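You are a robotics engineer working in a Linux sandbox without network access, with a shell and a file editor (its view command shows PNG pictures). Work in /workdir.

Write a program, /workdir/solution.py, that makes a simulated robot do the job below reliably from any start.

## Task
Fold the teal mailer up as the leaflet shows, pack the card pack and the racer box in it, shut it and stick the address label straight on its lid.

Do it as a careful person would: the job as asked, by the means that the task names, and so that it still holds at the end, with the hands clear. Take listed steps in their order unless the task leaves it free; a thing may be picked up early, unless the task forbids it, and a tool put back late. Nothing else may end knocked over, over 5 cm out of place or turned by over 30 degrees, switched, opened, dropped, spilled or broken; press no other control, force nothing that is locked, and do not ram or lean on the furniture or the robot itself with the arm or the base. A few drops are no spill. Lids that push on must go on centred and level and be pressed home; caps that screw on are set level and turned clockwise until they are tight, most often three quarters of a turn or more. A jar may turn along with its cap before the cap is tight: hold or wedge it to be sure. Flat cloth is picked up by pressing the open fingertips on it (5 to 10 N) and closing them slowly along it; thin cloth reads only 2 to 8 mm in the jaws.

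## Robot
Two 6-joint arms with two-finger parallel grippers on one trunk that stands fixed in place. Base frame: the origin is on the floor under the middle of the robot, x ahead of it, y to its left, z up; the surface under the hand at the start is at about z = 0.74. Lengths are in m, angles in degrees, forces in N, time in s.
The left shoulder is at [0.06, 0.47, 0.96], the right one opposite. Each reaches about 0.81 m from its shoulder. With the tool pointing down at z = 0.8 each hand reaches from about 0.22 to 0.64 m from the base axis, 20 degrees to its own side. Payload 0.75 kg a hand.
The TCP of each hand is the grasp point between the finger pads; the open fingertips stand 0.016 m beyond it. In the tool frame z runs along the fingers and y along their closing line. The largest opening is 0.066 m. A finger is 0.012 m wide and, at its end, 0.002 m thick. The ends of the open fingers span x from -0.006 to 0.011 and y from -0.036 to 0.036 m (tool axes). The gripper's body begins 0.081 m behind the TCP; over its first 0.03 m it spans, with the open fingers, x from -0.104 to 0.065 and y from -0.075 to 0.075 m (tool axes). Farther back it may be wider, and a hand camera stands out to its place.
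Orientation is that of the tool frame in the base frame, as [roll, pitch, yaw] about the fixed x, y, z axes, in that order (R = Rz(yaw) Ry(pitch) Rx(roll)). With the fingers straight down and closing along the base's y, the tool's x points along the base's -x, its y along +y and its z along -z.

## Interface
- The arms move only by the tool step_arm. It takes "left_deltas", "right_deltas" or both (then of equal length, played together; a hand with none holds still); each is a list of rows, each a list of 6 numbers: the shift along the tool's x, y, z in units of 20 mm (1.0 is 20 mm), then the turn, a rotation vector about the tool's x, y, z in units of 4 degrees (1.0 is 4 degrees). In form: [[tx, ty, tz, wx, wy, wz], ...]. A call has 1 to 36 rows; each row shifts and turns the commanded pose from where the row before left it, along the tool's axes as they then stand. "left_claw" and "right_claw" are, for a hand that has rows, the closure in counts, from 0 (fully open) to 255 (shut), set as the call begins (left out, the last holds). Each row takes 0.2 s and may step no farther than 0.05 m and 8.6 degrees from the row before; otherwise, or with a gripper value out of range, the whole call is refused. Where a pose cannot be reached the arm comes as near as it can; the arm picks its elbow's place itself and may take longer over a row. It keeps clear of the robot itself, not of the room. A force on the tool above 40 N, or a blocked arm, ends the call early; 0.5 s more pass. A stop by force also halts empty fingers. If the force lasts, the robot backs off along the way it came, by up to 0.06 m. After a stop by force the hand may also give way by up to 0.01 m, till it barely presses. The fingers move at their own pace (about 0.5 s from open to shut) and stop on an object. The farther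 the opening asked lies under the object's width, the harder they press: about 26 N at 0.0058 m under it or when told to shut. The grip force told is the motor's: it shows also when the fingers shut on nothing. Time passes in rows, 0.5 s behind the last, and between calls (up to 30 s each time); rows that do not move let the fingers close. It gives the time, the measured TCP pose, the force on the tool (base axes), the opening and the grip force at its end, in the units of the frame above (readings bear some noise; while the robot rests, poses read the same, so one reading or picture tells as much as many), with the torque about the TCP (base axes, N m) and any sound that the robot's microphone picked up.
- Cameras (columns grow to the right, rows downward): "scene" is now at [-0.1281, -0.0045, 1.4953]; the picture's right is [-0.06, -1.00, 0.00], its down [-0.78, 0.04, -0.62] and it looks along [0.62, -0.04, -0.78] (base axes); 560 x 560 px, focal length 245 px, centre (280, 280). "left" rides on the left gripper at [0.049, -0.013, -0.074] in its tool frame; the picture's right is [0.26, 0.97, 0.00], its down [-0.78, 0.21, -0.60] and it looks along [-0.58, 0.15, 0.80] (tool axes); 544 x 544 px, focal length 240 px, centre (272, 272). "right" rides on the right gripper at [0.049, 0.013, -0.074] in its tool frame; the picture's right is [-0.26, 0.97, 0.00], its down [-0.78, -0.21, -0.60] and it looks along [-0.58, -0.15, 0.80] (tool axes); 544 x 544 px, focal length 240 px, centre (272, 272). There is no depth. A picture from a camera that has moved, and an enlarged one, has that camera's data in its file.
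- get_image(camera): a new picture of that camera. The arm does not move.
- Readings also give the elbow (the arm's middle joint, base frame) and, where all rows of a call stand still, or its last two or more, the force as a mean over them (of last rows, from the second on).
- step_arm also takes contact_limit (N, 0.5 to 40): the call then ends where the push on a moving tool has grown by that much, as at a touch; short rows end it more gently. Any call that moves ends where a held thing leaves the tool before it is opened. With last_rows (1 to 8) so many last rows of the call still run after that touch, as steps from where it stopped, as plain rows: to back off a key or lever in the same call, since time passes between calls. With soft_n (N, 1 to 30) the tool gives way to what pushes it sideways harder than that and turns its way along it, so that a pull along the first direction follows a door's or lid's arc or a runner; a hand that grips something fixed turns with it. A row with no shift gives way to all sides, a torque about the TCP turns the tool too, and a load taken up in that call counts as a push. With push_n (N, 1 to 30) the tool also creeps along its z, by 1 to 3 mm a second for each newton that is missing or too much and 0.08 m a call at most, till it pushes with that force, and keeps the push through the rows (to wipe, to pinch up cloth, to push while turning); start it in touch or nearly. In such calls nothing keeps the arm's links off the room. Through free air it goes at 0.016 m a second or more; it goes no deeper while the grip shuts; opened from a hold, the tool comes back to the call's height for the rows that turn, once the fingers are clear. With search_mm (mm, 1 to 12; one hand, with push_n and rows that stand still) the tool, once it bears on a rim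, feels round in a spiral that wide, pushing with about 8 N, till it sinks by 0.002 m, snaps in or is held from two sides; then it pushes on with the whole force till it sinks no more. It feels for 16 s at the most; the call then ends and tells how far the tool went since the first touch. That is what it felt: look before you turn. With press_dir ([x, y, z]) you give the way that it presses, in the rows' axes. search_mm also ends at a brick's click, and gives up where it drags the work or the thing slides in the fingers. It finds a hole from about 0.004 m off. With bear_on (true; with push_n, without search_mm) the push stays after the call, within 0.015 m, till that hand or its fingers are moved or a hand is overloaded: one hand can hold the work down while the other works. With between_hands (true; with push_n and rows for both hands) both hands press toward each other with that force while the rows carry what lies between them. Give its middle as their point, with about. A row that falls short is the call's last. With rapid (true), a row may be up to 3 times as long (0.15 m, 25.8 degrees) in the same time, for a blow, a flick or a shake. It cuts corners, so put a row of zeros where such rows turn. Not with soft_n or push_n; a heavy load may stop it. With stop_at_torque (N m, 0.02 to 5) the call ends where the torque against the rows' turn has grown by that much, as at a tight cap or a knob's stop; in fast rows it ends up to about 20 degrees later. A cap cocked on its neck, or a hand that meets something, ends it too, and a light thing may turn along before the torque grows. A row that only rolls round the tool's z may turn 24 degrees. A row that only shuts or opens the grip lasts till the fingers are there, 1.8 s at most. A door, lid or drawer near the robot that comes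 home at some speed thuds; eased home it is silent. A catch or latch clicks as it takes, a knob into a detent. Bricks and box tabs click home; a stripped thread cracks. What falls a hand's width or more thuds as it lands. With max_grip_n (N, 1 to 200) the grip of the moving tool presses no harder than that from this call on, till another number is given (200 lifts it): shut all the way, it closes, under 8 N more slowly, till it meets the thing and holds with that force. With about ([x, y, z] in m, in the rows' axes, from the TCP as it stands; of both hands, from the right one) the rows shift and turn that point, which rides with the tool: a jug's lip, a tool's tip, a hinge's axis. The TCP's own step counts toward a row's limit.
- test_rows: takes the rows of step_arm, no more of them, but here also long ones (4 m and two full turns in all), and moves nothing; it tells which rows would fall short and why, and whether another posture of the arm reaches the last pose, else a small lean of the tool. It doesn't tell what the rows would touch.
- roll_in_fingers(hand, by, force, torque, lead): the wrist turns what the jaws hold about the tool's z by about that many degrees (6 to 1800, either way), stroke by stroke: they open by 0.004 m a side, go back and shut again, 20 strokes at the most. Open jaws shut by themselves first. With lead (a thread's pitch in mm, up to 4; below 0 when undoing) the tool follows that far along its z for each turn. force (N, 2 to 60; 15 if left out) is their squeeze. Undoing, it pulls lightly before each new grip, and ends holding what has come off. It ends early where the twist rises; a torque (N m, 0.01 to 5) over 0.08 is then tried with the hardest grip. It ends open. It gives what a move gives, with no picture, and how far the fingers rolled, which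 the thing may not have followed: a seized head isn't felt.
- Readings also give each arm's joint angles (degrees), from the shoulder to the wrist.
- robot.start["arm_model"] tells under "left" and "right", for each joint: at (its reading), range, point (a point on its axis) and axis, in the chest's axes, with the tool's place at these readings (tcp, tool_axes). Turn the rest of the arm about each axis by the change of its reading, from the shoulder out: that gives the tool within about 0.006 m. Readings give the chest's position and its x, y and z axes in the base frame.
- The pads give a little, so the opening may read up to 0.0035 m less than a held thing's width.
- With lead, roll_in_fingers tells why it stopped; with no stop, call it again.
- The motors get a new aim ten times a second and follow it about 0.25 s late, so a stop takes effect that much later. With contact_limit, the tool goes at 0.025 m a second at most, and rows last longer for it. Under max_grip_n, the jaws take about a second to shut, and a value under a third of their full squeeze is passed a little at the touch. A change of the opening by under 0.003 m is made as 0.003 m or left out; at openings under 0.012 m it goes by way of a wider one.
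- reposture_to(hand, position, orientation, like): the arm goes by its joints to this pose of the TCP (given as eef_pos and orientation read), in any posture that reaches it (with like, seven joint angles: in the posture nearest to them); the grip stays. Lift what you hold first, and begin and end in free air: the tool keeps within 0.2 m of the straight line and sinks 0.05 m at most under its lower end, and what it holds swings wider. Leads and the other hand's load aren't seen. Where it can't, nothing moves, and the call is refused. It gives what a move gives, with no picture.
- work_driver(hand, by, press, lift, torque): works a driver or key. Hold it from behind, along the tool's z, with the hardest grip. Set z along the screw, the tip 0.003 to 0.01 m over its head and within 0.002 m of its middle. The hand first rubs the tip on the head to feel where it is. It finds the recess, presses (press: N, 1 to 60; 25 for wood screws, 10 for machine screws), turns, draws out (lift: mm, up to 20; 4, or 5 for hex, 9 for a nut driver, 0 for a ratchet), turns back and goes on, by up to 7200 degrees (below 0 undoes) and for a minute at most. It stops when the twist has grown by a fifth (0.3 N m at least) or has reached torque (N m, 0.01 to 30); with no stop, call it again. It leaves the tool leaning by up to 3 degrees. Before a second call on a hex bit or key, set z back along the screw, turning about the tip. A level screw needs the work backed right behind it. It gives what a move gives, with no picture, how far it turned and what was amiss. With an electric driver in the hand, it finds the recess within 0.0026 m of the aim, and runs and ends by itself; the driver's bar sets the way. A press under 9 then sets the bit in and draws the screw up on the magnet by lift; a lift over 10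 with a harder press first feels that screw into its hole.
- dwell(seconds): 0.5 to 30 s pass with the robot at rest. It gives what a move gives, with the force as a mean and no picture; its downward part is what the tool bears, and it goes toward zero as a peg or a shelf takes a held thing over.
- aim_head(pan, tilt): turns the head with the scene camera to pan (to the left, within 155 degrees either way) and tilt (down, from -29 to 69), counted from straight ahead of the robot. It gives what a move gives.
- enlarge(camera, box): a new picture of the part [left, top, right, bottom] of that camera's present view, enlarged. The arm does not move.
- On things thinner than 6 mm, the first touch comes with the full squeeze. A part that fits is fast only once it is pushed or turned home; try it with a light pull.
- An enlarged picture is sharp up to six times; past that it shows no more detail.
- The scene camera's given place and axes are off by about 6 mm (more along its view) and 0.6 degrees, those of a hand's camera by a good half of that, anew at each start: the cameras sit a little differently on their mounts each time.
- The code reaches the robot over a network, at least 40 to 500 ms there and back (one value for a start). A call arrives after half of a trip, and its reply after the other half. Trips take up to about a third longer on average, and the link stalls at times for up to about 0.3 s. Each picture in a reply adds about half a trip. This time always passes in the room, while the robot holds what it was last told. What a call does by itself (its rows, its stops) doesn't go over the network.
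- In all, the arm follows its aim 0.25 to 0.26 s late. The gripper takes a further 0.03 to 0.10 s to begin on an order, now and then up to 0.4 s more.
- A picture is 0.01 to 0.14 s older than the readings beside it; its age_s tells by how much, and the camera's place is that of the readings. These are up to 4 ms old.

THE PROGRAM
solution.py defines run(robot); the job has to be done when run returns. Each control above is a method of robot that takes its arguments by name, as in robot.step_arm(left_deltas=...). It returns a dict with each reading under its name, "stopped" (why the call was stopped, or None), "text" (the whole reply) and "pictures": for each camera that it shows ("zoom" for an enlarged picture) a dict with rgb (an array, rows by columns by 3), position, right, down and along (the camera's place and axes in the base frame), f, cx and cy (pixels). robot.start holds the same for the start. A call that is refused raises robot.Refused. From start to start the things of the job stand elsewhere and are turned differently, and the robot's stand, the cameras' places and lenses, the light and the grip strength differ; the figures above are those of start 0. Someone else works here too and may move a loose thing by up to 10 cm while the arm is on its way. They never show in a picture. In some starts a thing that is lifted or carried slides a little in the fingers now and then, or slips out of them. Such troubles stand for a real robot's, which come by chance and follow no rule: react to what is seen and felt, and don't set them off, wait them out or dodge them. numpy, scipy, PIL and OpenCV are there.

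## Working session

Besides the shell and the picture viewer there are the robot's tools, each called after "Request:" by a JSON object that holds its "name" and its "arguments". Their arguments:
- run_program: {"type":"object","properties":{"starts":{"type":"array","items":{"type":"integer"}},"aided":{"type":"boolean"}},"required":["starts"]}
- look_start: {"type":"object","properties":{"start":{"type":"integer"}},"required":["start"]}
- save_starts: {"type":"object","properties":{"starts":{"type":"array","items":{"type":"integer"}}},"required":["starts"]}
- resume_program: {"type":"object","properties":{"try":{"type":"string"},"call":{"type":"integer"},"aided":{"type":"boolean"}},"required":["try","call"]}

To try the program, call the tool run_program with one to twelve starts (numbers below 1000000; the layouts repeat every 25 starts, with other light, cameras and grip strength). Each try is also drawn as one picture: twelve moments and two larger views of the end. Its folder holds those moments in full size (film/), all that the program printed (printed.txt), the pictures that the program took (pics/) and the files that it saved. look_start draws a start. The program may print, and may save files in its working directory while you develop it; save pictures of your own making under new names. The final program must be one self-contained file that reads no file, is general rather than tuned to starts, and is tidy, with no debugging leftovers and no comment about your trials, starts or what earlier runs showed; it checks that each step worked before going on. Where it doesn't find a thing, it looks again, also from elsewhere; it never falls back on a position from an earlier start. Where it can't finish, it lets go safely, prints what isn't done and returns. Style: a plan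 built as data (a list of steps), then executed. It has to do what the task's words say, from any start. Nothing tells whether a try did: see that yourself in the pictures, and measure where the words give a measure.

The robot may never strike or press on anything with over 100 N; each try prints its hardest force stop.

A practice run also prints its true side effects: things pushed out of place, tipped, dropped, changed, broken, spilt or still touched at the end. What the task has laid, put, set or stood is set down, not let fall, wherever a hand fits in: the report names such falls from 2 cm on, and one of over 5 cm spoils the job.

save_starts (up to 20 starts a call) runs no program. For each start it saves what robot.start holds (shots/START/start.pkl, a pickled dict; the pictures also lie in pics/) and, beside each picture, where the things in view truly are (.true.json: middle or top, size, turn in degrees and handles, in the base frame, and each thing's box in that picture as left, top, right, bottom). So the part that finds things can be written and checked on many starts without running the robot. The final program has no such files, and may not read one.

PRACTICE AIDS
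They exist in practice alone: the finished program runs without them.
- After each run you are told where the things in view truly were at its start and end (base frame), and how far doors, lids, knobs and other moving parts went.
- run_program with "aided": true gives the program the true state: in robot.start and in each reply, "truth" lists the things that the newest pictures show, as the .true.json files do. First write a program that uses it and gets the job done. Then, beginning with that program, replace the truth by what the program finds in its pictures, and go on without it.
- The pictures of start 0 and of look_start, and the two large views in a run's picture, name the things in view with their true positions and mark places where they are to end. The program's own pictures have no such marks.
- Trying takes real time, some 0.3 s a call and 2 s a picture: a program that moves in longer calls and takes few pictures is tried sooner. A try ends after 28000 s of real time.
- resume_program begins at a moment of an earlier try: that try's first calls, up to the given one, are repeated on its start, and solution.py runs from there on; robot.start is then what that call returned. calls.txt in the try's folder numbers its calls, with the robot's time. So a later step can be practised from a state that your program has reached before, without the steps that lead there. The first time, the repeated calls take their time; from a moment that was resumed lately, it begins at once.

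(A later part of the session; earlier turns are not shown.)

```bash
cd /workdir/src; cat d0_dev.py mk.py dry.py lg.sh mont.py lib.py x14.py xr.py xb.py vl.py
```

```text
# ---- dev layer
import pickle, os, time
np.set_printoptions(precision=2, suppress=True, linewidth=220)
LOG = open('log.txt', 'w') if not os.environ.get('OFFLINE') else None
def note(*a): print(*a, file=LOG, flush=True)
class Spy:
    def __init__(s, robot, n=0):
        s._r = robot; s.start = robot.start; s.Refused = robot.Refused; s.n = n; s.truth = {}; s.now = {}; s.eat(robot.start); s.last = robot.start
    def eat(s, r):
        if r.get('truth'):
            s.now = {x['name'].replace('teal mailer ', '').replace('lid wing', 'wing'): x for x in r['truth']}; s.truth.update(s.now)
    def __getattr__(s, k):
        f = getattr(s._r, k)
        def g(**a):
            s.n += 1; r = f(**a); s.eat(r); s.last = r if 'clock' in r and 'left_eef_pos' in r else s.last
            if r.get('stopped'): note('STOP', s.n, r['stopped'][:150])
            for kk, v in r.items():
                if not ('times; it has' in kk or kk.startswith(('left_', 'right_', 'chest', 'head', 'left joints', 'right joints', 'stopped')) or kk in ('text', 'clock', 'truth', 'pictures', 'arm_model', 'stops so far', 'taken')): note('NOTE', s.n, kk, ':', v)
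            return r
        return g
    def angles(s):
        return ' '.join(f"{''.join(w[0] for w in k.split())}={x['now']:.0f}" for k, x in s.now.items() if 'now' in x and abs(x['now']) > 1.5)
    def mailer(s):
        m = s.truth['teal mailer']
        return Mailer(m['centre'][0] * 1000, m['centre'][1] * 1000, m['yaw'] + 90, {k: x['now'] for k, x in s.truth.items() if k in PANELS and 'now' in x})
def snap(rig, name, X=None, size=420, cam='scene'):
    if cam == 'scene':
        if not hasattr(rig, 'scene0'): rig.scene0 = rig.picture('scene')
        p = rig.scene0; c = p.pixels(X); h = size / 2 * p.focal / carry(inv(p.camera), X)[2]; c = np.clip(c, h, 560 - h)
        d = rig.call('enlarge', camera='scene', box=[int(v) for v in (c[0] - h, c[1] - h, c[0] + h, c[1] + h)])['pictures']['zoom']
    else: d = rig.call('get_image', camera=cam)['pictures'][cam]
    cv2.imwrite(name + '.png', d['rgb'][:, :, ::-1])
def save(job, name):
    r = job.rig.robot; job.rig.robot = None; s0 = job.rig.__dict__.pop('scene0', None)
    def plain(o):
        if isinstance(o, (Arm, Rig, Mailer, Job)): return ('@', type(o).__name__, plain(o.__dict__))
        if isinstance(o, dict): return {k: plain(v) for k, v in o.items()}
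        return o
    pickle.dump((plain(job), r.n, r.truth), open(f'ck_{name}.pkl', 'wb')); job.rig.robot = r
    if s0: job.rig.scene0 = s0
    note('== checkpoint', name, 'call', r.n, 't', r.last.get('clock'))
def restore(blob, robot):
    def full(o):
        if isinstance(o, tuple) and len(o) == 3 and isinstance(o[0], str) and o[0] == '@':
            x = object.__new__(globals()[o[1]]); x.__dict__.update(full(o[2])); return x
        if isinstance(o, dict): return {k: full(v) for k, v in o.items()}
        return o
    j, n, truth = pickle.loads(blob); job = full(j)
    if robot is not None:
        job.rig.robot = Spy(robot, n); job.rig.robot.truth = truth | job.rig.robot.truth
    return job
def guarded(f):
    def run(robot):
        try: f(restore(CK, robot) if CK else Job(Spy(robot)))
        except Exception:
            import traceback; note("\n".join(l[:170] for l in traceback.format_exc().splitlines() if "^^" not in l and "~~" not in l)[-600:])
    return run
def rel(job,h,panel,outward):
    R=job.rig.robot; a=job.rig.arm[h]; m=R.mailer(); t=a.tip; t=t@shift(0,np.sign(t[:3,1]@outward)*a.width/2,0)
    return f"{R.angles()} at {(m.place).round()} tip {carry(inv(m.frames()[list(PANELS).index(panel)]),t[:3,3]).round(1)} F {a.force.round()} w {a.width:.1f}"
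SAID=[0]; SNAP=[True]
def _say(job,h='right',panel='floor',outward=EZ):
    n=f's{SAID[0]:02d}'; SAID[0]+=1
    if SNAP[0]: snap(job.rig,n,carry(job.mailer.frame,(0,0,60)))
    note(n,rel(job,h,panel,outward))
Job.say=_say
LOOKS=[0]
def _look(job,*a,**k):
    rig=job.rig; R=rig.robot; seen={}; data={}
    if not hasattr(rig,'scene0'): rig.scene0=rig.picture('scene')
    p=rig.scene0
    def zoom(X,size):
        c=p.pixels(X); h=size/2*p.focal/carry(inv(p.camera),X)[2]
        d=rig.call('enlarge',camera='scene',box=[int(v) for v in (c[0]-h,c[1]-h,c[0]+h,c[1]+h)])['pictures']['zoom']; seen.update(R.now); return d
    data['scene']=zoom(carry(job.mailer.frame,(20,0,60)),520)
    for h in HANDS:
        data[h]=rig.call('get_image',camera=h)['pictures'][h]; seen.update(R.now); a=rig.arm[h]; data[h]['camera']=a.true_tool(a.q)@a.mount
    for n in PANELS:
        if n!='floor' and n not in seen and (abs(R.mailer().angles[n])>3 or 'wall' in n and 'left' not in n and 'right' not in n):
            zoom(R.mailer().spot(n,np.r_[PANELS[n].corners.mean(0),0]),110)
    before=job.mailer; job.mailer=R.mailer()
    for n in ('card pack','racer box'):
        if n not in seen: zoom(vec(*R.truth[n]['centre'])*1000,200)
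    job.things=true_things(R.truth)
    pickle.dump(dict(pics=data,place=job.mailer.place,angles=job.mailer.angles,seen=list(seen),truth=R.truth,tips={h:(a.tip,a.width) for h,a in rig.arm.items()}),open(f'look{LOOKS[0]:02d}.pkl','wb')); LOOKS[0]+=1
    note('look',job.mailer.place.round(),' '.join(f"{''.join(w[0] for w in k.split())}={v:.0f}{'' if k in seen else '?'}" for k,v in job.mailer.angles.items() if abs(v)>1.5), rig.heard,*[(n[0],carry(inv(job.mailer.frame),f[:3,3]).round(1),round(wrap(yaw_of(f)-job.mailer.place[2],180))) for n,(f,z) in job.things.items() if f[2,3]<TABLE+7]); rig.heard=''
Job.look=_look

def true_things(t):
    out={}
    for n,extra,size in (('card pack',90,(90,56,18)),('racer box',0,(95,40,22))):
        x=t[n]; out[n]=(on_table(x['centre'][0]*1000,x['centre'][1]*1000,x['yaw']+extra,x['foot_top_z'][0]*1000-TABLE),size)
    return out
#!/usr/bin/env python3
# mk.py exp.py [run ckname]  -> solution.py
import sys,glob,base64,pickle,py_compile,os
os.chdir('/workdir/src')
s=''.join(open(f).read() for f in sorted(glob.glob('s[0-9]*.py')))+open('d0_dev.py').read()
if len(sys.argv)>2:
    d=sorted(glob.glob(f'/workdir/runs/{sys.argv[2]}*'))[0]; b=open(f'{d}/ck_{sys.argv[3]}.pkl','rb').read()
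    s+=f"import base64\nCK=base64.b64decode({base64.b64encode(b)!r})\nCKNAME={sys.argv[3]!r}\n"; print('resume',os.path.basename(d),'call',pickle.loads(b)[1])
else: s+="CK=None\n"
open('/workdir/solution.py','w').write(s+open(sys.argv[1]).read()); py_compile.compile('/workdir/solution.py',doraise=True); print('built')
from lib import *
import sys
exec(open(sys.argv[1]).read())
j=dry(eval(sys.argv[2]),6); j.rig.skip=sys.argv[3].split(',') if len(sys.argv)>3 else ()
j.things=true_things(things(13))
def expect(a,ck=None,place=None): j.mailer=Mailer(*(j.mailer.place if place is None else place),j.mailer.angles|a); print('--',ck)
steps(j,expect)
#!/bin/bash
d=$(ls -dt /workdir/runs/*/ | head -1); cat $d/log.txt | sed -E 's/ (l|r)(fe|be|ow)=(89|90)\??//g; s/ (fw|bw)=(88|89|90)\??//g; s/ (l|r)wt=9[1-4]\??//g; s/ (l|r)iw=8[5-8]\??//g; s/\.([] ])/\1/g; s/ +/ /g; s/array//g' | cut -c1-${1:-200}
import sys,cv2,numpy as np,glob,os
# mont.py run cols size names...
run=sorted(glob.glob('/workdir/runs/*'),key=os.path.getmtime)[-1] if sys.argv[1]=='-' else glob.glob(f'/workdir/runs/{sys.argv[1]}_*')[0]
cols,size=int(sys.argv[2]),int(sys.argv[3])
fs=[f for n in sys.argv[4:] for f in sorted(glob.glob(f'{run}/{n}.png')+glob.glob(f'{run}/{n}.jpg'))]
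ims=[]
for f in fs:
    im=cv2.imread(f); im=cv2.resize(im,(size,size),interpolation=cv2.INTER_AREA if size<im.shape[0] else cv2.INTER_CUBIC)
    cv2.putText(im,os.path.basename(f)[:-4],(3,14),0,0.5,(0,255,255),1); ims.append(im)
while len(ims)%cols: ims.append(np.zeros_like(ims[0]))
cv2.imwrite('/workdir/v/a.png',np.vstack([np.hstack(ims[i:i+cols]) for i in range(0,len(ims),cols)])); print(run,len(fs))
import os,glob; os.environ['OFFLINE']='1'
for f in sorted(glob.glob('/workdir/src/s[0-9]*.py'))+['/workdir/src/d0_dev.py']: exec(compile(open(f).read(),f,'exec'))
def start(s): return pickle.load(open(f'/workdir/shots/{s}/start.pkl','rb'))
import json
def things(s,cam='scene'): return {x['name']:x for x in json.load(open(f'/workdir/shots/{s}/pics/000_{cam}.true.json'))['things']}
def true_mailer(s):
    t=things(s)['teal mailer']; return Mailer(t['centre'][0]*1000,t['centre'][1]*1000,t['yaw']+90)
from scipy.optimize import nnls
def box(x,y,z): return np.array([[a,b,c] for a in x for b in y for c in z],float)
def mailer_parts(m): return {n:carry(f,[[x,y,z] for x,y in p.corners for z in (0,3)]) for f,(n,p) in zip(m.frames(),PANELS.items())}
def hand_parts(G,w,h):
    f=np.vstack([box((-a,a),(i,o),(z,)) for z,a,i,o in ((0,5.5,0,2.5),(-57,24,4,25),(-70,28,5,26),(-97,21,7,26))])+[0,w/2,0]; s=-13 if h=='left' else 13
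    P={'f+':f,'f-':f*[1,-1,1],'rail':box((-22,22),(-75,75),(-97,-122)),'cube':box((22,62),(s-13,s+13),(-88,-112)),'d405':box((-115,-40),(-22,22),(-113,-160)),
       'motor':box((-40,15),(-20,20),(-122,-155)),'wrist':box((-28,28),(-28,28),(-155,-235))}
    return {k:carry(G,v) for k,v in P.items()}
def cdist(a,b):
    ca,cb=a.mean(0),b.mean(0); lo=norm(ca-cb)-norm(a-ca,axis=1).max()-norm(b-cb,axis=1).max()
    if lo>50: return lo
    Mx=np.zeros((5,len(a)+len(b))); Mx[:3]=np.vstack([a-ca,ca-b]).T/1000; Mx[3,:len(a)]=30; Mx[4,len(a):]=30
    return nnls(Mx,[0,0,0,30,30],maxiter=2000)[1]*1000
PLATFORM=box((-300,178),(-700,700),(770,833))
ARM={h:Arm(h,start(13)) for h in HANDS}
def short(n): return ''.join(x[0] for x in n.split()) if ' ' in n else n
def gaps(m,hands,extra={},thr=12,ik=True):
    Pm=mailer_parts(m); H={h:hand_parts(G,w,h) for h,(G,w) in hands.items()}; out={}
    for h,(G,w) in hands.items():
        if ik:
            a=ARM[h]
            try:
                q=a.joints_for(G); mg=np.degrees(np.minimum(q-a.limits[:,0],a.limits[:,1]-q))
                if mg.min()<6: out[f'{h[0]} IK{mg.argmin()}']=mg.min()
                fr=np.eye(4); pt=[]
                for ax,p,an in zip(a.axes,a.points,q-a.zero):
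                    pt.append(carry(fr,p)); fr=fr@about(p,ax,np.degrees(an))
                H[h]['arm']=np.vstack([box(*[(-25,25)]*3)+pt[4],box(*[(-30,30)]*3)+pt[2]])
            except Setback: out[h[0]+' IK']=-1
        for k,v in H[h].items():
            if k[0]!='f': out[f'{h[0]}.{k}-table']=v[:,2].min()-740
            for n,p in {**Pm,'platform':PLATFORM,**extra}.items(): out[f"{h[0]}.{k}-{short(n)}"]=cdist(v,p)
    if len(H)==2:
        for k,v in H['left'].items():
            for n,p in H['right'].items(): out[f'l.{k}-r.{n}']=cdist(v,p)
    return {k:round(v) for k,v in out.items() if v<thr or 'IK' in k}
def draw(m,hands,name='/workdir/v/b.png',extra={},size=420,span=520):
    """three orthographic views"""
    from scipy.spatial import ConvexHull
    parts=[(v,(160,150,20)) for v in mailer_parts(m).values()]+[(v,(0,120,230)) for v in extra.values()]
    for h,(G,w) in hands.items(): parts+=[(v,(60,60,200) if h=='left' else (60,60,60)) for v in hand_parts(G,w,h).values()]
    ims=[]; c=carry(m.frame,(20,0,0))
    for A_ in (np.array([[0,-1,0],[-1,0,0]]),np.array([[0,-1,0],[0,0,-1]]),np.array([[1,0,0],[0,0,-1]])):
        im=np.full((size,size,3),255,np.uint8); o=c+(0,0,span*.35*(A_[1,2]!=0))
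        for v,col in parts:
            p=((v-o)@A_.T*size/span+size/2); cv2.polylines(im,[cv2.convexHull((p*16).astype(np.int32))],True,col,1,cv2.LINE_AA,4)
        ims.append(im)
    im=np.hstack(ims)
    if name: cv2.imwrite(name,im)
    return im
def optimise(f,x0,sig,n=600,seed=0):
    """maximise f by a small evolution strategy"""
    rg=np.random.default_rng(seed); x=np.array(x0,float); sig=np.array(sig,float); best=(f(x),x.copy()); s=sig.copy()
    for g in range(n//20):
        X=x+s*rg.standard_normal((20,len(x))); v=np.array([f(a) for a in X]); i=np.argsort(-v)[:5]
        if v[i[0]]>best[0]: best=(v[i[0]],X[i[0]].copy())
        s=0.7*s+0.3*np.sqrt(((X[i]-x)**2).mean(0)); x=X[i].mean(0)
    return best
class DryRig(Rig):
    """kinematic stand-in that reports reach and clearance"""
    def __init__(s,job,thr=6):
        s.job=job; s.arm={h:Arm(h,start(13)) for h in HANDS}; s.thr=thr; s.heard=''; s.n=0; s.extra={}; s.skip=(); s.frames=[]; s.robot=None
        for h in HANDS: s.anchor(h,park_pose(h))
    def anchor(s,h,tip,flipped=False):
        a=s.arm[h]; a.q=a.joints_for(tip,flipped=flipped); a.goal=tip; a.synced=True
    def settle(s,*a,**k): pass
    def grip(s,h,w,**k): s.arm[h].width=w
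    def move(s,goals,stride=25.0,width=None,force=None,free=False,rest=1,**o):
        goals={h:g if isinstance(g,list) else [g] for h,g in goals.items()}
        ways=s.in_step({h:s.arm[h].goal for h in goals},goals,20,8); out={}
        for h,w in (width or {}).items(): s.arm[h].width=w
        for i in range(1,len(next(iter(ways.values())))):
            for h in ways:
                a=s.arm[h]; q=a.joints_for(ways[h][i],a.q); j=np.degrees(np.abs(q-a.q).max()); a.q=q; a.goal=ways[h][i]
                mg=np.degrees(np.minimum(q-a.limits[:,0],a.limits[:,1]-q))
                if mg.min()<8: out[f'{h[0]}.IK{mg.argmin()}']=min(out.get(f'{h[0]}.IK{mg.argmin()}',99),round(mg.min()))
                if j>25: out[f'{h[0]}.jump']=round(j)
            for k,v in gaps(s.job.mailer,{h:(a.goal,a.width) for h,a in s.arm.items()},s.extra,30,False).items():
                two='-r.' in k
                if (v<s.thr or two and v<25) and not any(k[2]=='f' and k.endswith('-'+x) for x in s.skip): out[k]=min(out.get(k,99),v)
        s.n+=1; s.frames.append((s.job.mailer,{h:(a.goal,a.width) for h,a in s.arm.items()}))
        if out: print(s.n,' '.join(f'{k}={v}' for k,v in out.items()))
def dry(m,thr=6):
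    j=object.__new__(Job); j.mailer=m; j.rig=DryRig(j,thr); j.look=lambda *a,**k:None; j.say=lambda *a,**k:None; return j
def worst(m,hands,skip=(),extra={}):
    g=gaps(m,hands,extra,thr=60)
    g={k:(-50 if v<0 else v*2) if 'IK' in k else v-20*('-r.' in k) for k,v in g.items() if not any(k[2]=='f' and k.endswith('-'+x) for x in skip)}
    k=min(g,key=g.get) if g else None
    return (g[k],k) if g else (60,None)
DryRig.call=lambda *a,**k:None
def judge(states,skip=(),extra={},show=False):
    """worst clearance over successive states, with joint continuity"""
    q={}; out=[]
    for m,H in states:
        g=gaps(m,H,extra,thr=60,ik=False)
        g={k:v-15*('-r.' in k) for k,v in g.items() if not any(k[2]=='f' and k.endswith('-'+x) for x in skip)}
        for h,(G,w) in H.items():
            a=ARM[h]
            try:
                q[h]=a.joints_for(G,q.get(h)); mg=np.degrees(np.minimum(q[h]-a.limits[:,0],a.limits[:,1]-q[h])); g[f'{h[0]}.IK{mg.argmin()}']=round(mg.min()); g[h[0]+'.sing']=round(abs(np.degrees(q[h][4])))
                a.joints_for(shift(12,-12*SIDE[h],0)@G,q[h])
            except Setback: g[h[0]+'.IK']=-40
        k=min(g,key=g.get); out.append((g[k],k))
    if show: print(out)
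    v=np.array([v for v,k in out]); return v.min()+0.02*np.minimum(v,25).sum()
def best(f,x0s,sig,skip,n=240,cost=lambda x:0,extra={}):
    for x0 in x0s:
        b=optimise(lambda x:judge(f(x),skip,extra)-cost(x),x0,sig,n); print(np.round(b[1]),end=' '); judge(f(b[1]),skip,extra,True)
class IKRig(DryRig):
    """reach only: worst joint margin, least wrist bend, worst jump"""
    def move(s,goals,stride=25.0,width=None,force=None,free=False,rest=1,**o):
        goals={h:g if isinstance(g,list) else [g] for h,g in goals.items()}
        ways=s.in_step({h:s.arm[h].goal for h in goals},goals,40,12)
        for h in ways:
            a=s.arm[h]
            for t in ways[h][1:]:
                q=a.joints_for(t,a.q); a.q=q; a.goal=t
                mg=np.degrees(np.minimum(q-a.limits[:,0],a.limits[:,1]-q))
                if mg.min()<s.mg[0]: s.mg=(mg.min(),h[0]+str(mg.argmin()))
                if t[2,3]<TABLE+150: s.sing=min(s.sing,abs(np.degrees(q[4])))
def reach(f,m):
    j=dry(m); j.rig.__class__=IKRig; j.rig.mg=(99,''); j.rig.sing=99
    try: f(j)
    except Setback as e: return 'X'+str(e)[4]+str(e).split('reach')[-1].replace(' ','').replace('.',' ')
    return f'{j.rig.mg[0]:.0f}{j.rig.mg[1]}/{j.rig.sing:.0f}'
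def layout(s):
    t=things(s); l=t['address label']; y=l['yaw']; c=vec(*l['centre'][:2])*1000+42*vec(cos(y+90),sin(y+90))
    F=carry(on_table(*c,y),box((-60,60),(-59,59),(0,77)))
    a,b=(vec(*t[k]['centre'][:2])*1000 for k in ('card pack','racer box')); yb=t['card pack']['yaw']-3
    B=carry(on_table(*(a+b)/2,yb),box((-65,65),(-135,135),(0,9)))
    I=[carry(on_table(*a,t['card pack']['yaw']),box((-28,28),(-45,45),(9,27))),carry(on_table(*b,t['racer box']['yaw']),box((-47,47),(-20,20),(9,31)))]
    return F,B,I
TRAY={'back wall':89,'front wall':90}|{f'{h} {p}':90 for h in HANDS for p in ('front ear','back ear','outer wall','wall top','inner wall')}
def qs(h,G,near=None):
    try: return np.degrees(ARM[h].joints_for(G,near)).round().astype(int)
    except Setback: return 'X'
def label_axes(frame, twist):
    return frame[:3, :3] @ turn(EX, -twist) @ turn(EY, 15) @ np.column_stack([-EX, EZ, EY])

def take_label(job, frame, twist):
    rig, axes = job.rig, label_axes(frame, twist)
    depth = 5 + 10 * np.tan(np.radians(twist))
    opening = (depth + 10) / cos(twist)
    def lower(y, z, width):
        return finger(axes, carry(frame, (-32, y, z)), -EZ, width)
    beside = lower(-38, -depth, opening)
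    rig.anchor('right', drawn_back(beside, 90), not rig.arm['right'].reaches(drawn_back(beside, 90), beside, raised(beside, 100)))
    rig.move({'right': drawn_back(beside, 35)}, width={'right': opening}, free=True)
    rig.settle('right'); tell(job,'t0')
    rig.move({'right': [beside, lower(-19, -depth, opening)]}, stride=6, free=True); tell(job,'t1')
    rig.move({'right': lower(-18, 2, opening)}, stride=5); tell(job,'t2')
    for width in (0.6 * opening, 0.3 * opening, 0):
        rig.move({'right': lower(-18, 3, width)}, width={'right': width}, rest=2)
    tell(job,'t3')
    rig.move({'right': lower(-10, 55, 0)}, stride=4); tell(job,'t4')
    rig.move({'right': lower(-10, 120, 0)}, stride=10); tell(job,'t5')

def stick_label(job, grasp):
    rig = job.rig
    home = job.mailer.frame @ shift(1, 0, 67.5)
    def tilted(angle, sunk=0.0):
        return raised(home @ about(vec(0, 29.5, 0), EX, -angle) @ grasp, -sunk)
    rig.travel({'right': raised(tilted(35), 120)})
    rig.move({'right': raised(tilted(35), 25)}, free=True); rig.settle('right'); tell(job,'u0')
    if rig.robot: save(job,'hover')
    rig.move({'right': tilted(35)}, stride=4); tell(job,'u1')
    low = shift(*home[:3, 1] * -5) @ tilted(30, 14)
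    rig.move({'right': low}, stride=3); tell(job,'u2')
    thumb = pose(job.axes(0, 25, 180), carry(home, (5, 17, 0)))
    rig.travel({'left': drawn_back(thumb, 70)}, {'left': 0})
    job.press('left', thumb, 6); tell(job,'u3')
    rig.move({'right': low @ shift(0, 7, 0)}, width={'right': 14}, rest=3); tell(job,'u4')
    rig.move({'right': shift(*home[:3, 1] * -30) @ low @ shift(0, 7, 0)}, stride=4); tell(job,'u5')
    job.leave('right', 'left', back=60); tell(job,'u6')

def tell(job,n):
    rig=job.rig
    if not rig.robot: return
    a=rig.arm['right']; snap(rig,n,a.tip[:3,3]+(30,10,-10),200); L=rig.robot.truth['address label']
    note(n,*[L[k] for k in ('centre','yaw','tilt','foot_top_z')],[(k,v) for k,v in L.items() if k not in('name','box','centre','yaw','tilt','foot_top_z','size')],a.tip[:3,3].round(),a.force,a.width)
def steps(job,expect):
    L=(job.rig.robot.truth if job.rig.robot else things(13))['address label']; c=vec(*L['centre'])*1000; f=on_table(c[0],c[1],L['yaw']+90,75)
    take_label(job,f,55)
    stick_label(job,pose(np.column_stack([-EX, EZ, EY]),(-32,-14,0)))
    expect({},'stuck')
@guarded
def run(job):
    def expect(a,ck=None,place=None):
        job.look()
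        if ck: save(job,ck)
    steps(job,expect)
def rel(job,h,panel,outward):
    R=job.rig.robot; a=job.rig.arm[h]; m=R.mailer(); t=a.tip; t=t@shift(0,np.sign(t[:3,1]@outward)*a.width/2,0)
    return f"{R.angles()} at {(m.place).round()} tip {carry(inv(m.frames()[list(PANELS).index(panel)]),t[:3,3]).round(1)} F {a.force.round()} w {a.width:.1f}"
def tween(keys,n=4):
    keys=np.array(keys,float); return [a+(b-a)*s for a,b in zip(keys,keys[1:]) for s in np.linspace(0,1,n+1)[1:]]
def wall(job,name,h,hold,top=100):
    rig=job.rig; R=rig.robot; m=job.mailer; F=m.frame; s=SIDE[h]; e=1 if name=='back' else -1; W=name+' wall'; E=f'{h} {name} ear'; o=OTHER[h]
    def K(th,al,x,y,z,psi,rise,w): return on_panel(m.changed(angles={W:th,E:al}),E,(e*x,s*y,z),s*(90-e*(90-psi)),rise,s*e,w)
    i=[0]
    def say():
        n=f'{name[0]}{i[0]:02d}'; i[0]+=1; note(n,rel(job,h,E,-m.changed(angles=R.mailer().angles).frames()[list(PANELS).index(E)][:3,2]+s*EY*0.2)); snap(rig,n,carry(F,(40*e,0,50)))
    def go(keys,**k): rig.move({h:[K(*x) for x in tween(keys)]},width={h:keys[-1][-1] if keys[-1][-1]>3 else 0},**k); say()
    hold=grounded(F@hold,3); a=K(0,0,92,147,0,90,84,66); inw=-s*F[:3,1]
    L=lambda al,y,z,t=6: K(0,al,92,y,z,90,90-t-al,66)
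    rig.travel({o:raised(hold,40),h:raised(a,40)},{o:0,h:66}); job.press(o,hold,10)
    rig.move({h:raised(a,6)},free=True); rig.settle(h); rig.move({h:raised(a,-0.5)},stride=4)
    for top_ in (22,40):
        rig.move({h:L(0,142.5,-0.5)},stride=4,force={h:5*inw},rest=2)
        rig.move({h:[L(al,142.5,0) for al in np.linspace(0,top_,4)[1:]]},stride=6,force={h:5*inw},rest=1); say()
        rig.move({h:[L(top_*.8,149,0),raised(a,3),raised(a,-0.5)]},stride=8); say()
    rig.move({h:[L(0,138,1),L(20,136,-12)]},stride=10); say()
    rig.move({h:[L(al,y,z,t) for al,y,z,t in ((40,136,-8,10),(55,134,-4,15),(70,134,-1,20),(90,134,-1,22),(112,134,-1,18))]},stride=12,rest=2); say()
    rig.move({h:[K(0,90,92,138,-1,90,-22,66),K(0,67,92,160,-8,90,0,66)]},stride=18); say()
    m=R.mailer().changed(angles={W:0,E:0})
    go([(0,67,92,160,-8,90,0,66),(0,67,110,152,-15,65,0,34)],free=True)
    go([(0,67,110,152,-15,65,0,34),(0,67,98,108,-15,60,0,34)],stride=15,free=True)
    go([(0,67,98,108,0,60,0,3),(0,67,98,108,0,60,0,3)],rest=3)
    go([(0,67,98,108,0,60,0,3),(20,55,98,108,0,59,0,3),(45,30,98,108,0,57,0,3)],stride=10)
    go([(45,30,98,108,0,57,0,3),(75,0,98,108,0,55,0,3)],stride=10)
    rig.move({o:[raised(hold,8),drawn_back(raised(hold,8),90)]}); job.park(o); say()
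    go([(75,0,98,108,0,55,0,3),(top,0,98,108,0,55,0,3)],stride=10); save(job,name+'100')
    ax=rig.arm[h].goal[:3,:3]
    P=lambda th,x,y,w: finger(ax,m.changed(angles={W:th}).spot(W,(e*x,s*y,0)),e*F[:3,0],w)
    rig.move({h:[P(top+8,100,96,20),P(top+16,104,88,20)]+[P(th,105,85,20) for th in (125,135,145)]},width={h:20},stride=12,rest=3); say()
    rig.move({h:[P(th,105,85,20) for th in (130,115,100,85)]},stride=10); say()
    rig.move({h:drawn_back(rig.arm[h].goal,100)}); job.park(h); say()
    job.mailer=R.mailer(); save(job,name)
from lib import *
FS=sorted(glob.glob('/workdir/runs/*/look*.pkl'))
def load(i):
    d=pickle.load(open(FS[i] if isinstance(i,int) else i,'rb')); P={}
    for k,v in d['pics'].items():
        P[k]=Picture(v)
        if 'camera' in v: P[k].camera=v['camera']
    return d,P,Mailer(*d['place'],d['angles'])
def overlay(m,p,scale=1,names=None):
    im=cv2.resize(np.clip(p.rgb[:,:,::-1],0,255).astype(np.uint8),None,fx=scale,fy=scale,interpolation=cv2.INTER_CUBIC)
    if m is not None:
      for n,c in zip(PANELS,m.footprint()):
        if names is None or n in names: cv2.polylines(im,[(p.pixels(c)*scale*16).astype(np.int32)],True,(0,0,255),1,cv2.LINE_AA,4)
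    return im
def sheet(ims,cols,size,name='/workdir/v/a.png'):
    ims=[cv2.resize(i,(size,size),interpolation=cv2.INTER_AREA) for i in ims]
    while len(ims)%cols: ims.append(ims[0]*0)
    cv2.imwrite(name,np.vstack([np.hstack(ims[i:i+cols]) for i in range(0,len(ims),cols)]))
def dots(m,P,half=260,at=(0,0,40)):
    ims=[]
    for k in ('left','scene','right'):
        p=P[k]; im=overlay(None,p,2); o=Outline(m,p).search(4)
        for e,s,f in zip(o.expected,o.seen,o.found):
            cv2.circle(im,tuple((2*e).astype(int)),1,(0,255,0) if f and norm(s-e)<1 else (0,255,255) if f else (0,0,255),-1)
        c=(2*p.pixels(carry(m.frame,at))).astype(int); c=np.clip(c,half,len(im)-half); ims.append(im[c[1]-half:c[1]+half,c[0]-half:c[0]+half])
    return ims
```

```bash
cd /workdir/src; for i in 1 2 3 4 5 6 7 8 9 10 11 12 13; do echo "## x$i"; cat x$i.py | cut -c1-220; done; ls /workdir/runs | tail -32 | tr '\n' ' '
```

```text
## x1
def run(robot):
    job=Job(Spy(robot)); rig=job.rig; R=rig.robot
    for h in HANDS: rig.anchor(h,park_pose(h))
    m=R.mailer()
    for h in HANDS:
        calibrate_arm(rig,h,m)
        rig.travel({h:park_pose(h)}); note(h,(rig.arm[h].tip-park_pose(h))[:3,3])
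    job.mailer=m; save(job,'cal')
    for x in (290,330,290):
        job.drag(Mailer(x,0,0)); note(R.mailer().place,rig.arm['right'].force); job.mailer=R.mailer()
    rig.travel({'right':park_pose('right')}); save(job,'drag')
    back_wall(job)
## x2
def steps(job,expect):
    rig=job.rig; wall='front wall'; hand='left'
    job.hold_down('right', (-22, -15), job.axes(-5, -35, 90)); job.look(); job.say('right')
    flat=job.mailer.changed(angles={wall:0}); way=flat.frame[:3,:3]@-EX; point=vec(-121.4,40,0)
    for tilt,F,D,w in ((6,5,3,30),(6,7,3,30),(0,6,3,30),(15,6,3,30)):
        axes=job.axes(-tilt,0,-90)
        def at(angle,beyond=0.):
            return raised(finger(axes,flat.changed(angles={wall:angle}).spot(wall,point-beyond*EX),way,w),-0.5+5.2*abs(axes[2,0]))
        note('---',tilt,F,D,w)
        rig.travel({hand: raised(at(0, 5), 50)}, {hand: w})
        rig.move({hand: raised(at(0, 5), 6)}, free=True); rig.settle(hand)
        rig.move({hand: at(0, 5)}, stride=4, force={hand:-D*EZ}); job.say(hand,wall,way)
        rig.move({hand: at(0)}, stride=2, force={hand: -F * way-D*EZ}, rest=2); job.say(hand,wall,way)
        snap(rig,f'h{tilt}_{F}',cam='left')
        for a in (1,4,8,14,22):
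            rig.move({hand: at(a)}, stride=2, force={hand: -F * way}); job.say(hand,wall,way)
        rig.move({hand: [at(20, 7), at(10, 7), raised(at(0, 5), 3)]}, stride=10); job.say(hand,wall,way)
        job.look(); flat=job.mailer.changed(angles={wall:0})
        if job.mailer.angles[wall]>2.5: break
## x3
@guarded
def run(job):
    wall(job,'back','right',pose(attitude(0,30,90),(-15,-35,3)))
## x4
@guarded
def run(job):
    rig=job.rig; R=rig.robot; m=job.mailer; F=m.frame; h='right'; o='left'; s=-1; E='right back ear'
    hold=grounded(F@pose(attitude(0,30,90),(-15,-35,3)),3)
    def K(al,y,z,tilt):
        mm=R0.changed(angles={E:al}); ax=on_panel(R0,E,(92,s*y,z),s*90,90-tilt,s,66)[:3,:3]
        return finger(ax,mm.spot(E,(92,s*y,z)),s*F[:3,1])
    R0=m; a=K(0,147,0,6)
    rig.travel({o:raised(hold,40),h:raised(a,40)},{o:0,h:66}); job.press(o,hold,10)
    for N,tilt,stride,down in [(5,6,4,0),(5,6,12,0),(3,6,4,0),(8,6,4,0),(5,0,4,0),(5,15,4,0),(5,6,4,3),(5,-6,4,0),(3,0,12,3),(5,6,2,0),(8,0,12,0),(2,0,4,0)]:
        R0=R.mailer().changed(angles={E:0}); F=R0.frame; inw=-s*F[:3,1]
        a=K(0,147,0,tilt); rig.move({h:raised(a,6)},free=True); rig.settle(h); rig.move({h:raised(a,-0.5)},stride=4,force={h:-down*EZ})
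        rig.move({h:K(0,142.5,-0.5,tilt)},stride=4,force={h:N*inw-down*EZ},rest=2); t0=rel(job,h,E,-inw)
        rig.move({h:[K(al,142.5,0,tilt) for al in (9,18)]},stride=stride,force={h:N*inw},rest=2)
        note((N,tilt,stride,down),t0,'|',rel(job,h,E,-inw))
        rig.move({h:K(18,155,0,tilt)},stride=10)
## x5
def steps(job,expect):
    rig=job.rig
    raise_handle(job); expect({'right back ear':56})
    g=swing_back_wall(job,108,-58,[(20,50,0),(45,28,0),(75,0,0)])
    job.leave('left')
    rig.move({'right':[g(*k) for k in through([(75,0),(97,0),(45,10)])]},stride=10); rig.grip('right',34); job.say()
    rig.move({'right':g(45,10,back=120)}); job.park('right'); expect({'right back ear':16,'back wall':42},'b1')
    mv=vec(365,0,0)-job.mailer.place
    g=swing_back_wall(job,85,-56,[(60,0,0),(100,0,1),(136,0,1)],True,mv)
    rig.move({'right':[g(*k,1) for k in through([(136,0),(86,0)])]},stride=15); rig.grip('right',34); job.say()
    rig.move({'right':g(86,0,1,back=130)}); job.park('right'); expect({'right back ear':3,'back wall':86},'b2'); job.say()
## x6
def steps(job,expect):
    job.drag(Mailer(*WORKPLACE)); expect({},'d3',WORKPLACE); job.say()
    raise_handle(job,'front'); expect({'left front ear':55},'h2')
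    crease_wall(job,'front',155,15); expect({'front wall':88,'left front ear':0},'f2'); job.say()
## x7
def steps(job,expect):
    SNAP[0]=False
    crease_wall(job,'back',158,10); expect({'back wall':92,'left back ear':0},'b2')
    job.drag(Mailer(*WORKPLACE)); expect({},'d3',WORKPLACE)
    raise_handle(job,'front'); expect({'left front ear':55},'h2')
    crease_wall(job,'front',158,10); expect({'front wall':92,'left front ear':0},'f2')
    SNAP[0]=True
    fold_ears(job,'left',{'front':153,'back':153}); expect({'left front ear':88,'left back ear':88},'e1')
    lift_side(job,'left'); 
    if job.rig.robot: save(job,'up')
    roll_side(job,'left'); expect({'left outer wall':90,'left wall top':90,'left inner wall':90},'s1'); job.say()
## x8
@guarded
def run(job):
    hand='left'; rig, side = job.rig, SIDE[hand]; inward = -side * job.mailer.frame[:3, 1]
    SNAP[0]=True
    rig.move({hand: shift(*(-OPEN / 2 * cos(50) * inward - OPEN / 2 * sin(50) * EZ)) @ rig.arm[hand].goal})
    rig.grip(hand, OPEN)
    say=job.say; job.say=lambda *a:None
    push_side(job, hand, OPEN, (60, 22, 16, 44, 3, -28, 50), (86, 22, 16, 44, 1, -28, 42), (86, 42, 24, 44, 0, -28, 32), (86, 62, 34, 44, 0, -28, 24), stride=7)
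    push_side(job, hand, 56, (86, 62, 34, 44, 0, -28, 24), (88, 76, 46, 44, 0, -28, 18), stride=6)
    push_side(job, hand, 44, (88, 76, 46, 44, 0, -28, 18), (90, 82, 58, 44, 0, -28, 12), stride=6)
    del job.say
    def go(width,lean,level,down=0,inw=2,y=94.7):
        place = carry(job.mailer.frame, (-3, side * (y - max(width, 10) / 2), level))
        rig.move({hand: pose(job.axes(-28, side * lean, 180 * side), place)}, stride=4, width={hand: width}, force={hand: inw * inward-down*EZ}, rest=3)
        note('go',width,lean,level,down,'grip',rig.robot.last['left_grip_force'],rig.heard); job.say(hand, 'floor', side * EY)
    go(30,8,30); go(18,3,30); save(job,'sq')
    go(13,0,30,5,0); go(13,0,25,12,0); go(13,0,20,18,0); go(10,0,18,18,0); go(0,0,18,18,0); go(10,0,18,5,0); go(20,0,18,0,0)
## x9
def lgrip(f,side,beta,psi,phi,cam):
    return f@shift(-30,side*14,0)@pose(turn(EX,side*phi)@turn(EY,psi)@turn(EZ,side*(90+beta))@np.column_stack([cam*EY,-cam*EZ,-EX]))
def probe(job):
    rig=job.rig; L=rig.robot.truth['address label']; c=vec(*L['centre'])*1000; f=on_table(c[0],c[1],L['yaw']+90,75)
    def tell(n):
        snap(rig,n,rig.arm['right'].tip[:3,3]+(30,0,0),220); snap(rig,n+'r',cam='right'); a=rig.arm['right']
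        note(n,{k:v for k,v in rig.robot.truth['address label'].items() if k not in('name','box')},a.tip[:3,3].round(),a.force,a.width)
    G=lgrip(f,-1,10,0,28,-1)
    rig.anchor('right',raised(drawn_back(G,70),40),True)
    rig.move({'right':drawn_back(G,35)},width={'right':26},free=True); rig.settle('right'); tell('t0')
    rig.move({'right':G},stride=6,free=True); tell('t1')
    rig.move({'right':raised(G,8)},width={'right':0},rest=5); tell('t2')
    rig.move({'right':raised(G,25)},stride=4); tell('t3')
    rig.move({'right':raised(G,50)},stride=4); tell('t4')
    rig.move({'right':raised(G,110)},stride=8); tell('t5')
def steps(job,expect):
    expect({})
    hold_box(job,'left'); t=astride(job,'right',36,0,32); job.rig.travel({'right':drawn_back(t,90)},{'right':40}); job.rig.move({'right':t},stride=12,free=True)
    squeeze_side(job,'right'); let_go(job,'left')
    seat_side(job,'right'); expect({},'p2')
    SNAP[0]=False
    hold_box(job,'left',vec(370,20,0)); let_go(job,'left'); expect({},'m')
    pack(job,'card pack',-24); expect({},'i1')
    pack(job,'racer box',34); expect({},'i2')
    SNAP[0]=True
    crease_tuck(job,140,3); expect({'tuck flap':78},'t')
    crease_wing(job,'left',158); expect({},'w1')
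    crease_wing(job,'right',158); expect({},'w2')
    shut_lid(job); expect({'lid':90,'tuck flap':90},'shut'); job.say()
    if job.rig.robot: probe(job)
## x10
def lgrip(f,side,beta,psi,phi,cam):
    return f@shift(-30,side*14,0)@pose(turn(EX,side*phi)@turn(EY,psi)@turn(EZ,side*(90+beta))@np.column_stack([cam*EY,-cam*EZ,-EX]))
@guarded
def run(job):
    rig=job.rig; a=rig.arm['right']; f=on_table(278,-348,-9,75)
    for side,cam in ((-1,-1),(1,-1),(1,1)):
        G=lgrip(f,side,10,0,28,cam); d=inv(a.told)@G@inv(TIP)
        r=rig.robot._r.test_rows(right_deltas=[np.r_[d[:3,3]/20,np.degrees(rotvec_of(d))/4].tolist()])
        note(side,cam,list(r.keys())); note(r['text'])
## x11
def steps(job,expect):
    SNAP[0]=True
    shut_lid(job); expect({'lid':90,'tuck flap':90},'shut'); job.rig.call('dwell',seconds=30); job.say()
## x12
def wing2(job, hand, opening, dwell):
    rig, side, wing = job.rig, SIDE[hand], f'{hand} wing'
    axes, ahead, now = job.axes(0, 68 * side, 90 * side), -job.mailer.frame[:3, 0], job.mailer.angles[wing]
    def wiping(angle, under=1.0, reach=122):
        return finger(axes, job.mailer.changed(angles={wing: angle}).spot(wing, (174, reach * side, -under)), ahead)
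    def around(width):
        return pose(axes, job.mailer.spot('lid', (174, 30 * side, width / 2 - 1)))
    rig.travel({hand: drawn_back(wiping(now, 16), 60)}, {hand: OPEN})
    rig.move({hand: wiping(now, 16)}, stride=15, free=True)
    rig.move({hand: [*map(wiping, np.linspace(now, 130, 7)), shift(*-26 * ahead) @ around(OPEN)]}, stride=8, force={hand: -4 * side * job.mailer.frame[:3, 1]})
    job.say(hand, wing, ahead)  # dev
    rig.move({hand: around(opening)}, width={hand: opening}, rest=4)
    rig.call('dwell',seconds=dwell)
    job.say(hand, wing, ahead)  # dev
    rig.move({hand: shift(*-26 * ahead) @ around(OPEN)}, width={hand: OPEN}, rest=2)
    job.say(hand, wing, ahead)  # dev
    for a in (130,110,95,85):
        rig.move({hand: wiping(a)}, stride=4); job.say(hand, wing, ahead)
    rig.move({hand: [wiping(75), wiping(75, 12)]}, stride=4); job.say(hand, wing, ahead)
    rig.move({hand: drawn_back(wiping(75, 12), 70)}); rig.call('dwell',seconds=5); job.say(hand, wing, ahead)
    job.mailer = job.mailer.changed(angles={wing: 75})
def steps(job,expect):
    hold_box(job,'right',packed=True); start_wing(job,'left')
    wing2(job,'left',22,2); wing2(job,'left',22,12); wing2(job,'left',10,2)
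## x13
def lgrip(f,side,beta,psi,phi,cam,x=-32):
    return f@shift(x,side*14,0)@pose(turn(EX,side*phi)@turn(EY,psi)@turn(EZ,side*(90+beta))@np.column_stack([cam*EY,-cam*EZ,-EX]))
@guarded
def run(job):
    rig=job.rig; L=rig.robot.truth['address label']; c=vec(*L['centre'])*1000; f=on_table(c[0],c[1],L['yaw']+90,75)
    def tell(n):
        snap(rig,n,rig.arm['right'].tip[:3,3]+(30,-10,0),200); snap(rig,n+'r',cam='right'); a=rig.arm['right']
        note(n,{k:v for k,v in rig.robot.truth['address label'].items() if k not in('name','box')},a.tip[:3,3].round(),a.force,a.width)
    G=raised(lgrip(f,1,12,18,26,1),2)
    fl=not rig.arm['right'].reaches(drawn_back(G,70),G,raised(G,110)); note('flipped',fl)
    rig.anchor('right',raised(drawn_back(G,70),50),fl)
    rig.move({'right':drawn_back(G,35)},width={'right':26},free=True); rig.settle('right'); tell('t0')
    rig.move({'right':G},stride=6,free=True); tell('t1')
    rig.move({'right':raised(G,6)},width={'right':0},rest=5); tell('t2')
    save(job,'pinch')
    rig.move({'right':raised(G,25)},stride=4); tell('t3')
    rig.move({'right':raised(G,50)},stride=4); tell('t4')
    rig.move({'right':raised(G,110)},stride=8); tell('t5')
    save(job,'up')
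044_start13 045_start13 046_start13 047_start13 048_start13 049_start13 050_start13 051_start13 052_start13 053_start13 054_start13 055_start13 056_start13 057_start13 058_start13 059_start13 060_start13 061_start13 062_start13 063_start13 064_start13 065_start13 066_start13 067_start13 068_start13 069_start13 070_start13 071_start13 072_start13 073_start13 074_start13 075_start13 
```

```bash
cd /workdir/runs; for r in 025 027 045 058 059 060 061 062 070 071; do echo "## $r"; grep -E "^(look|==|STOP|NOTE|left|right|view|Trace|follow)" ${r}_start13/log.txt | sed -E 's/ (l|r)(fe|be|ow)=(89|90)\??//g; s/ (l|r)wt=9[1-4]\??//g; s/ (l|r)iw=8[5-8]\??//g; s/\.([] ])/\1/g; s/ +/ /g; s/array//g' | cut -c1-190 | head -14; done; ls 058_start13 | head -30 | tr '\n' ' '; cat 071_start13/calls.txt | tail -3 | cut -c1-200
```

```text
## 025
view left 1 True
view left 2 True
view left 3 True
view left 4 True
view left 5 True
view left 6 True
view left 7 True
view left 8 True
view left 9 True
view left 10 True
view left 11 True
left [0.5 0.5 0.5 0.5 0.4 0.6 0.3 0.4 0.4 0.4 0.4] [-0.24 0.27 0.26 0.55 -0.55 -0.21] [ 1.6 -3.7 0.9] [ 0.1 -0.1 0 -0.2 0 0.2 0 -0.2]
left [-0.34 -0.15 0.92]
view right 1 True
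## 027
== checkpoint drag call 57 t 126.6
STOP 74 stopped in row 3 (left hand): the force on the tool passed its limit at 40 N (the readings are from after the stop); the commanded pose is now the mea
## 045
== checkpoint h call 87 t 175.9
== checkpoint b1 call 103 t 214.3
== checkpoint d2 call 116 t 239.2
== checkpoint b2 call 132 t 287.1
== checkpoint f1 call 165 t 350.5
NOTE 168 left hand out of reach, approached as far as the arm can : row 4 (row 4: the arm would meet the robot's body; short by 0.022 m and 0.0 degrees)
## 058
look [389 4 -10] bw=91? lbe=5? rbe=-25 
== checkpoint b2 call 145 t 298.0
look [416 -2 -14] bw=87? lbe=5? rbe=-25 
== checkpoint d3 call 162 t 321.6
look [416 -1 -14] bw=87? lfe=55 lbe=5? rbe=-25 
== checkpoint h2 call 186 t 366.7
look [427 0 -8] fw=90? bw=85? lfe=4 lbe=5? rfe=-19 rbe=-25 
== checkpoint f2 call 210 t 426.3
look [427 0 -8] fw=90? bw=81? lfe=83 lbe=86? rfe=-19 rbe=-25 
== checkpoint e1 call 241 t 483.4
== checkpoint up call 271 t 540.3
STOP 284 stopped in row 4 (left hand): the held thing left the tool; the commanded pose is now the measured one
look [435 4 -9] fw=85? bw=88? lwt=79 liw=100? rfe=-19 rbe=-25 
== checkpoint s1 call 306 t 585.9
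## 059
look [424 -4 -8] fw=88? bw=90? lfe=81 lbe=85? rfe=-12 rbe=-25 
== checkpoint p1 call 330 t 610.0
look [423 -4 -8] fw=88? bw=83? lfe=81 lbe=85? rfe=85 rbe=84 
== checkpoint e2 call 361 t 668.1
STOP 388 stopped in row 6 (right hand): the force on the tool passed its limit at 49 N (the readings are from after the stop); the commanded pose is now the me
## 060
look [426 -4 -8] fw=85? bw=88? lfe=81 rfe=-12 rbe=-25 
NOTE 357 heard : click, click
look [427 -5 -9] fw=90? bw=88? lwt=80 liw=99? rfe=-12 rbe=-25 heard: click, click
== checkpoint s1 call 369 t 671.2
look [427 -3 -8] fw=90? bw=88? rfe=-12 rbe=-25 
== checkpoint p1 call 391 t 693.1
look [380 111 0] fw=90 bw=88? rfe=81? rbe=86? 
== checkpoint e2 call 429 t 761.3
look [380 111 0] fw=90 bw=88? rwt=70? riw=109? rw=4? 
== checkpoint s2 call 486 t 842.3
## 061
look [380 111 0] fw=90 bw=88? rwt=70? riw=109? rw=4? 
look [380 111 0] fw=90 bw=88? rwt=70? riw=109? rw=4? 
== checkpoint p2 call 518 t 866.7
look [379 -1 0] fw=90? bw=88? rwt=70 riw=108? rw=4 
== checkpoint m call 537 t 896.1
look [379 -1 0] fw=90? bw=88? rwt=70 riw=108? rw=4 ('c', ([ 0., -23., 3]), 0)
== checkpoint i1 call 567 t 951.0
look [379 -1 0] fw=90? bw=88? rwt=70 riw=108? rw=4 ('c', ([ 0., -23., 3]), 0) ('r', ([ 1., 36., 3]), 0)
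== checkpoint i2 call 597 t 1005.0
look [400 0 0] fw=90? bw=90? tf=71? rwt=70 riw=107 rw=3 ('c', ([ -3., -23., 3]), 1) ('r', ([-2., 36., 3]), 1)
== checkpoint t call 615 t 1039.2
look [398 0 0] fw=90? bw=88? tf=71? lw=84 rfe=87 row=52 rwt=54 riw=63 rw=3 ('c', ([ -2., -18., 3]), 0) ('r', ([-1., 36., 3]), 0)
== checkpoint w1 call 644 t 1093.6
look [393 -1 -2] fw=90? bw=91? l=4? tf=71? lw=83 rfe=86 rbe=88? row=50 rwt=55 riw=64 rw=18 ('c', ([ -3.4, -18.1, 3 ]), 0) ('r', ([-1.3, 36 , 3 ]), 1)
## 062
look [380 111 0] fw=90 bw=88? rwt=70? riw=109? rw=4? 
NOTE 507 heard : click, click
look [381 112 0] fw=90 bw=89? rwt=82? riw=98? rw=4? heard: click, click
== checkpoint p2 call 538 t 912.2
look [370 18 0] fw=90? bw=89? rwt=82 riw=97? rw=4 
== checkpoint m call 562 t 945.6
look [370 18 0] fw=90? bw=90? rwt=82 riw=97? rw=4 ('c', ([ 1., -24., 3]), 0)
== checkpoint i1 call 588 t 998.0
look [370 18 0] fw=90? bw=90? rwt=82 riw=97? rw=4 ('c', ([ 1., -24., 3]), 0) ('r', ([ 3., 36., 3]), 0)
== checkpoint i2 call 615 t 1051.3
look [371 17 -1] fw=90? bw=90? tf=76 rwt=82 riw=97? rw=4 ('c', ([ 0.4, -24 , 3 ]), 1) ('r', ([ 2.4, 36 , 3 ]), 1)
== checkpoint t call 645 t 1116.0
look [369 18 0] fw=90? bw=91? l=10? tf=76 lw=17 rwt=82 riw=97? rw=4 ('c', ([ 0., -24., 3]), 1) ('r', ([ 0., 36., 3]), 2)
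== checkpoint w1 call 674 t 1167.9
## 070
look [393 20 0] fw=90? bw=90? rwt=82 riw=97? rw=4 ('c', ([ 0., -24., 3]), 0) ('r', ([ 2., 36., 3]), 1)
== checkpoint m call 638 t 1081.6
look [393 19 0] fw=90? bw=90? tf=60 rwt=82 riw=98? rw=4 ('c', ([ 0., -24., 3]), 0) ('r', ([ 2., 36., 3]), 1)
== checkpoint t call 669 t 1145.8
look [392 20 0] fw=90? bw=89? tf=60 lw=87 rwt=82 riw=97? rw=4 ('c', ([ 0., -24., 3]), 0) ('r', ([ 2., 36., 3]), 1)
== checkpoint w1 call 703 t 1227.5
STOP 721 stopped in row 5 (right hand): the held thing left the tool; the commanded pose is now the measured one
look [395 12 -2] fw=90? bw=90? tf=60 lw=87 rwt=82 riw=97? rw=91 ('c', ([ 0.8, -24 , 3 ]), 1) ('r', ([ 2.8, 35.1, 3 ]), 1)
== checkpoint w2 call 742 t 1313.6
look [395 12 -2] fw=91? bw=90? l=54? tf=53 lw=88 rwt=83 riw=96 rw=91 ('c', ([ 0.8, -24 , 3 ]), 1) ('r', ([ 2.7, 36.1, 3 ]), 1)
== checkpoint shut call 772 t 1376.7
## 071
look [396 12 -2] fw=89? bw=90? l=92 tf=88? lw=89 rwt=82 riw=97 rw=91 ('c', ([ -0.2, -24 , 3 ]), 1) ('r', ([ 1.7, 36.1, 3 ]), 1)
== checkpoint shut call 782 t 1389.6
calls.txt ck_b2.pkl ck_d3.pkl ck_e1.pkl ck_f2.pkl ck_h2.pkl ck_s1.pkl ck_up.pkl film film.png log.txt look00.pkl look01.pkl look02.pkl look03.pkl look04.pkl look05.pkl pics printed.txt s10.png s11.png s12.png s13.png s14.png s15.png s16.png s17.png s18.png s19.png s20.png 782 1391.7 s enlarge
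783 1422.5 s dwell
784 1422.7 s enlarge
```

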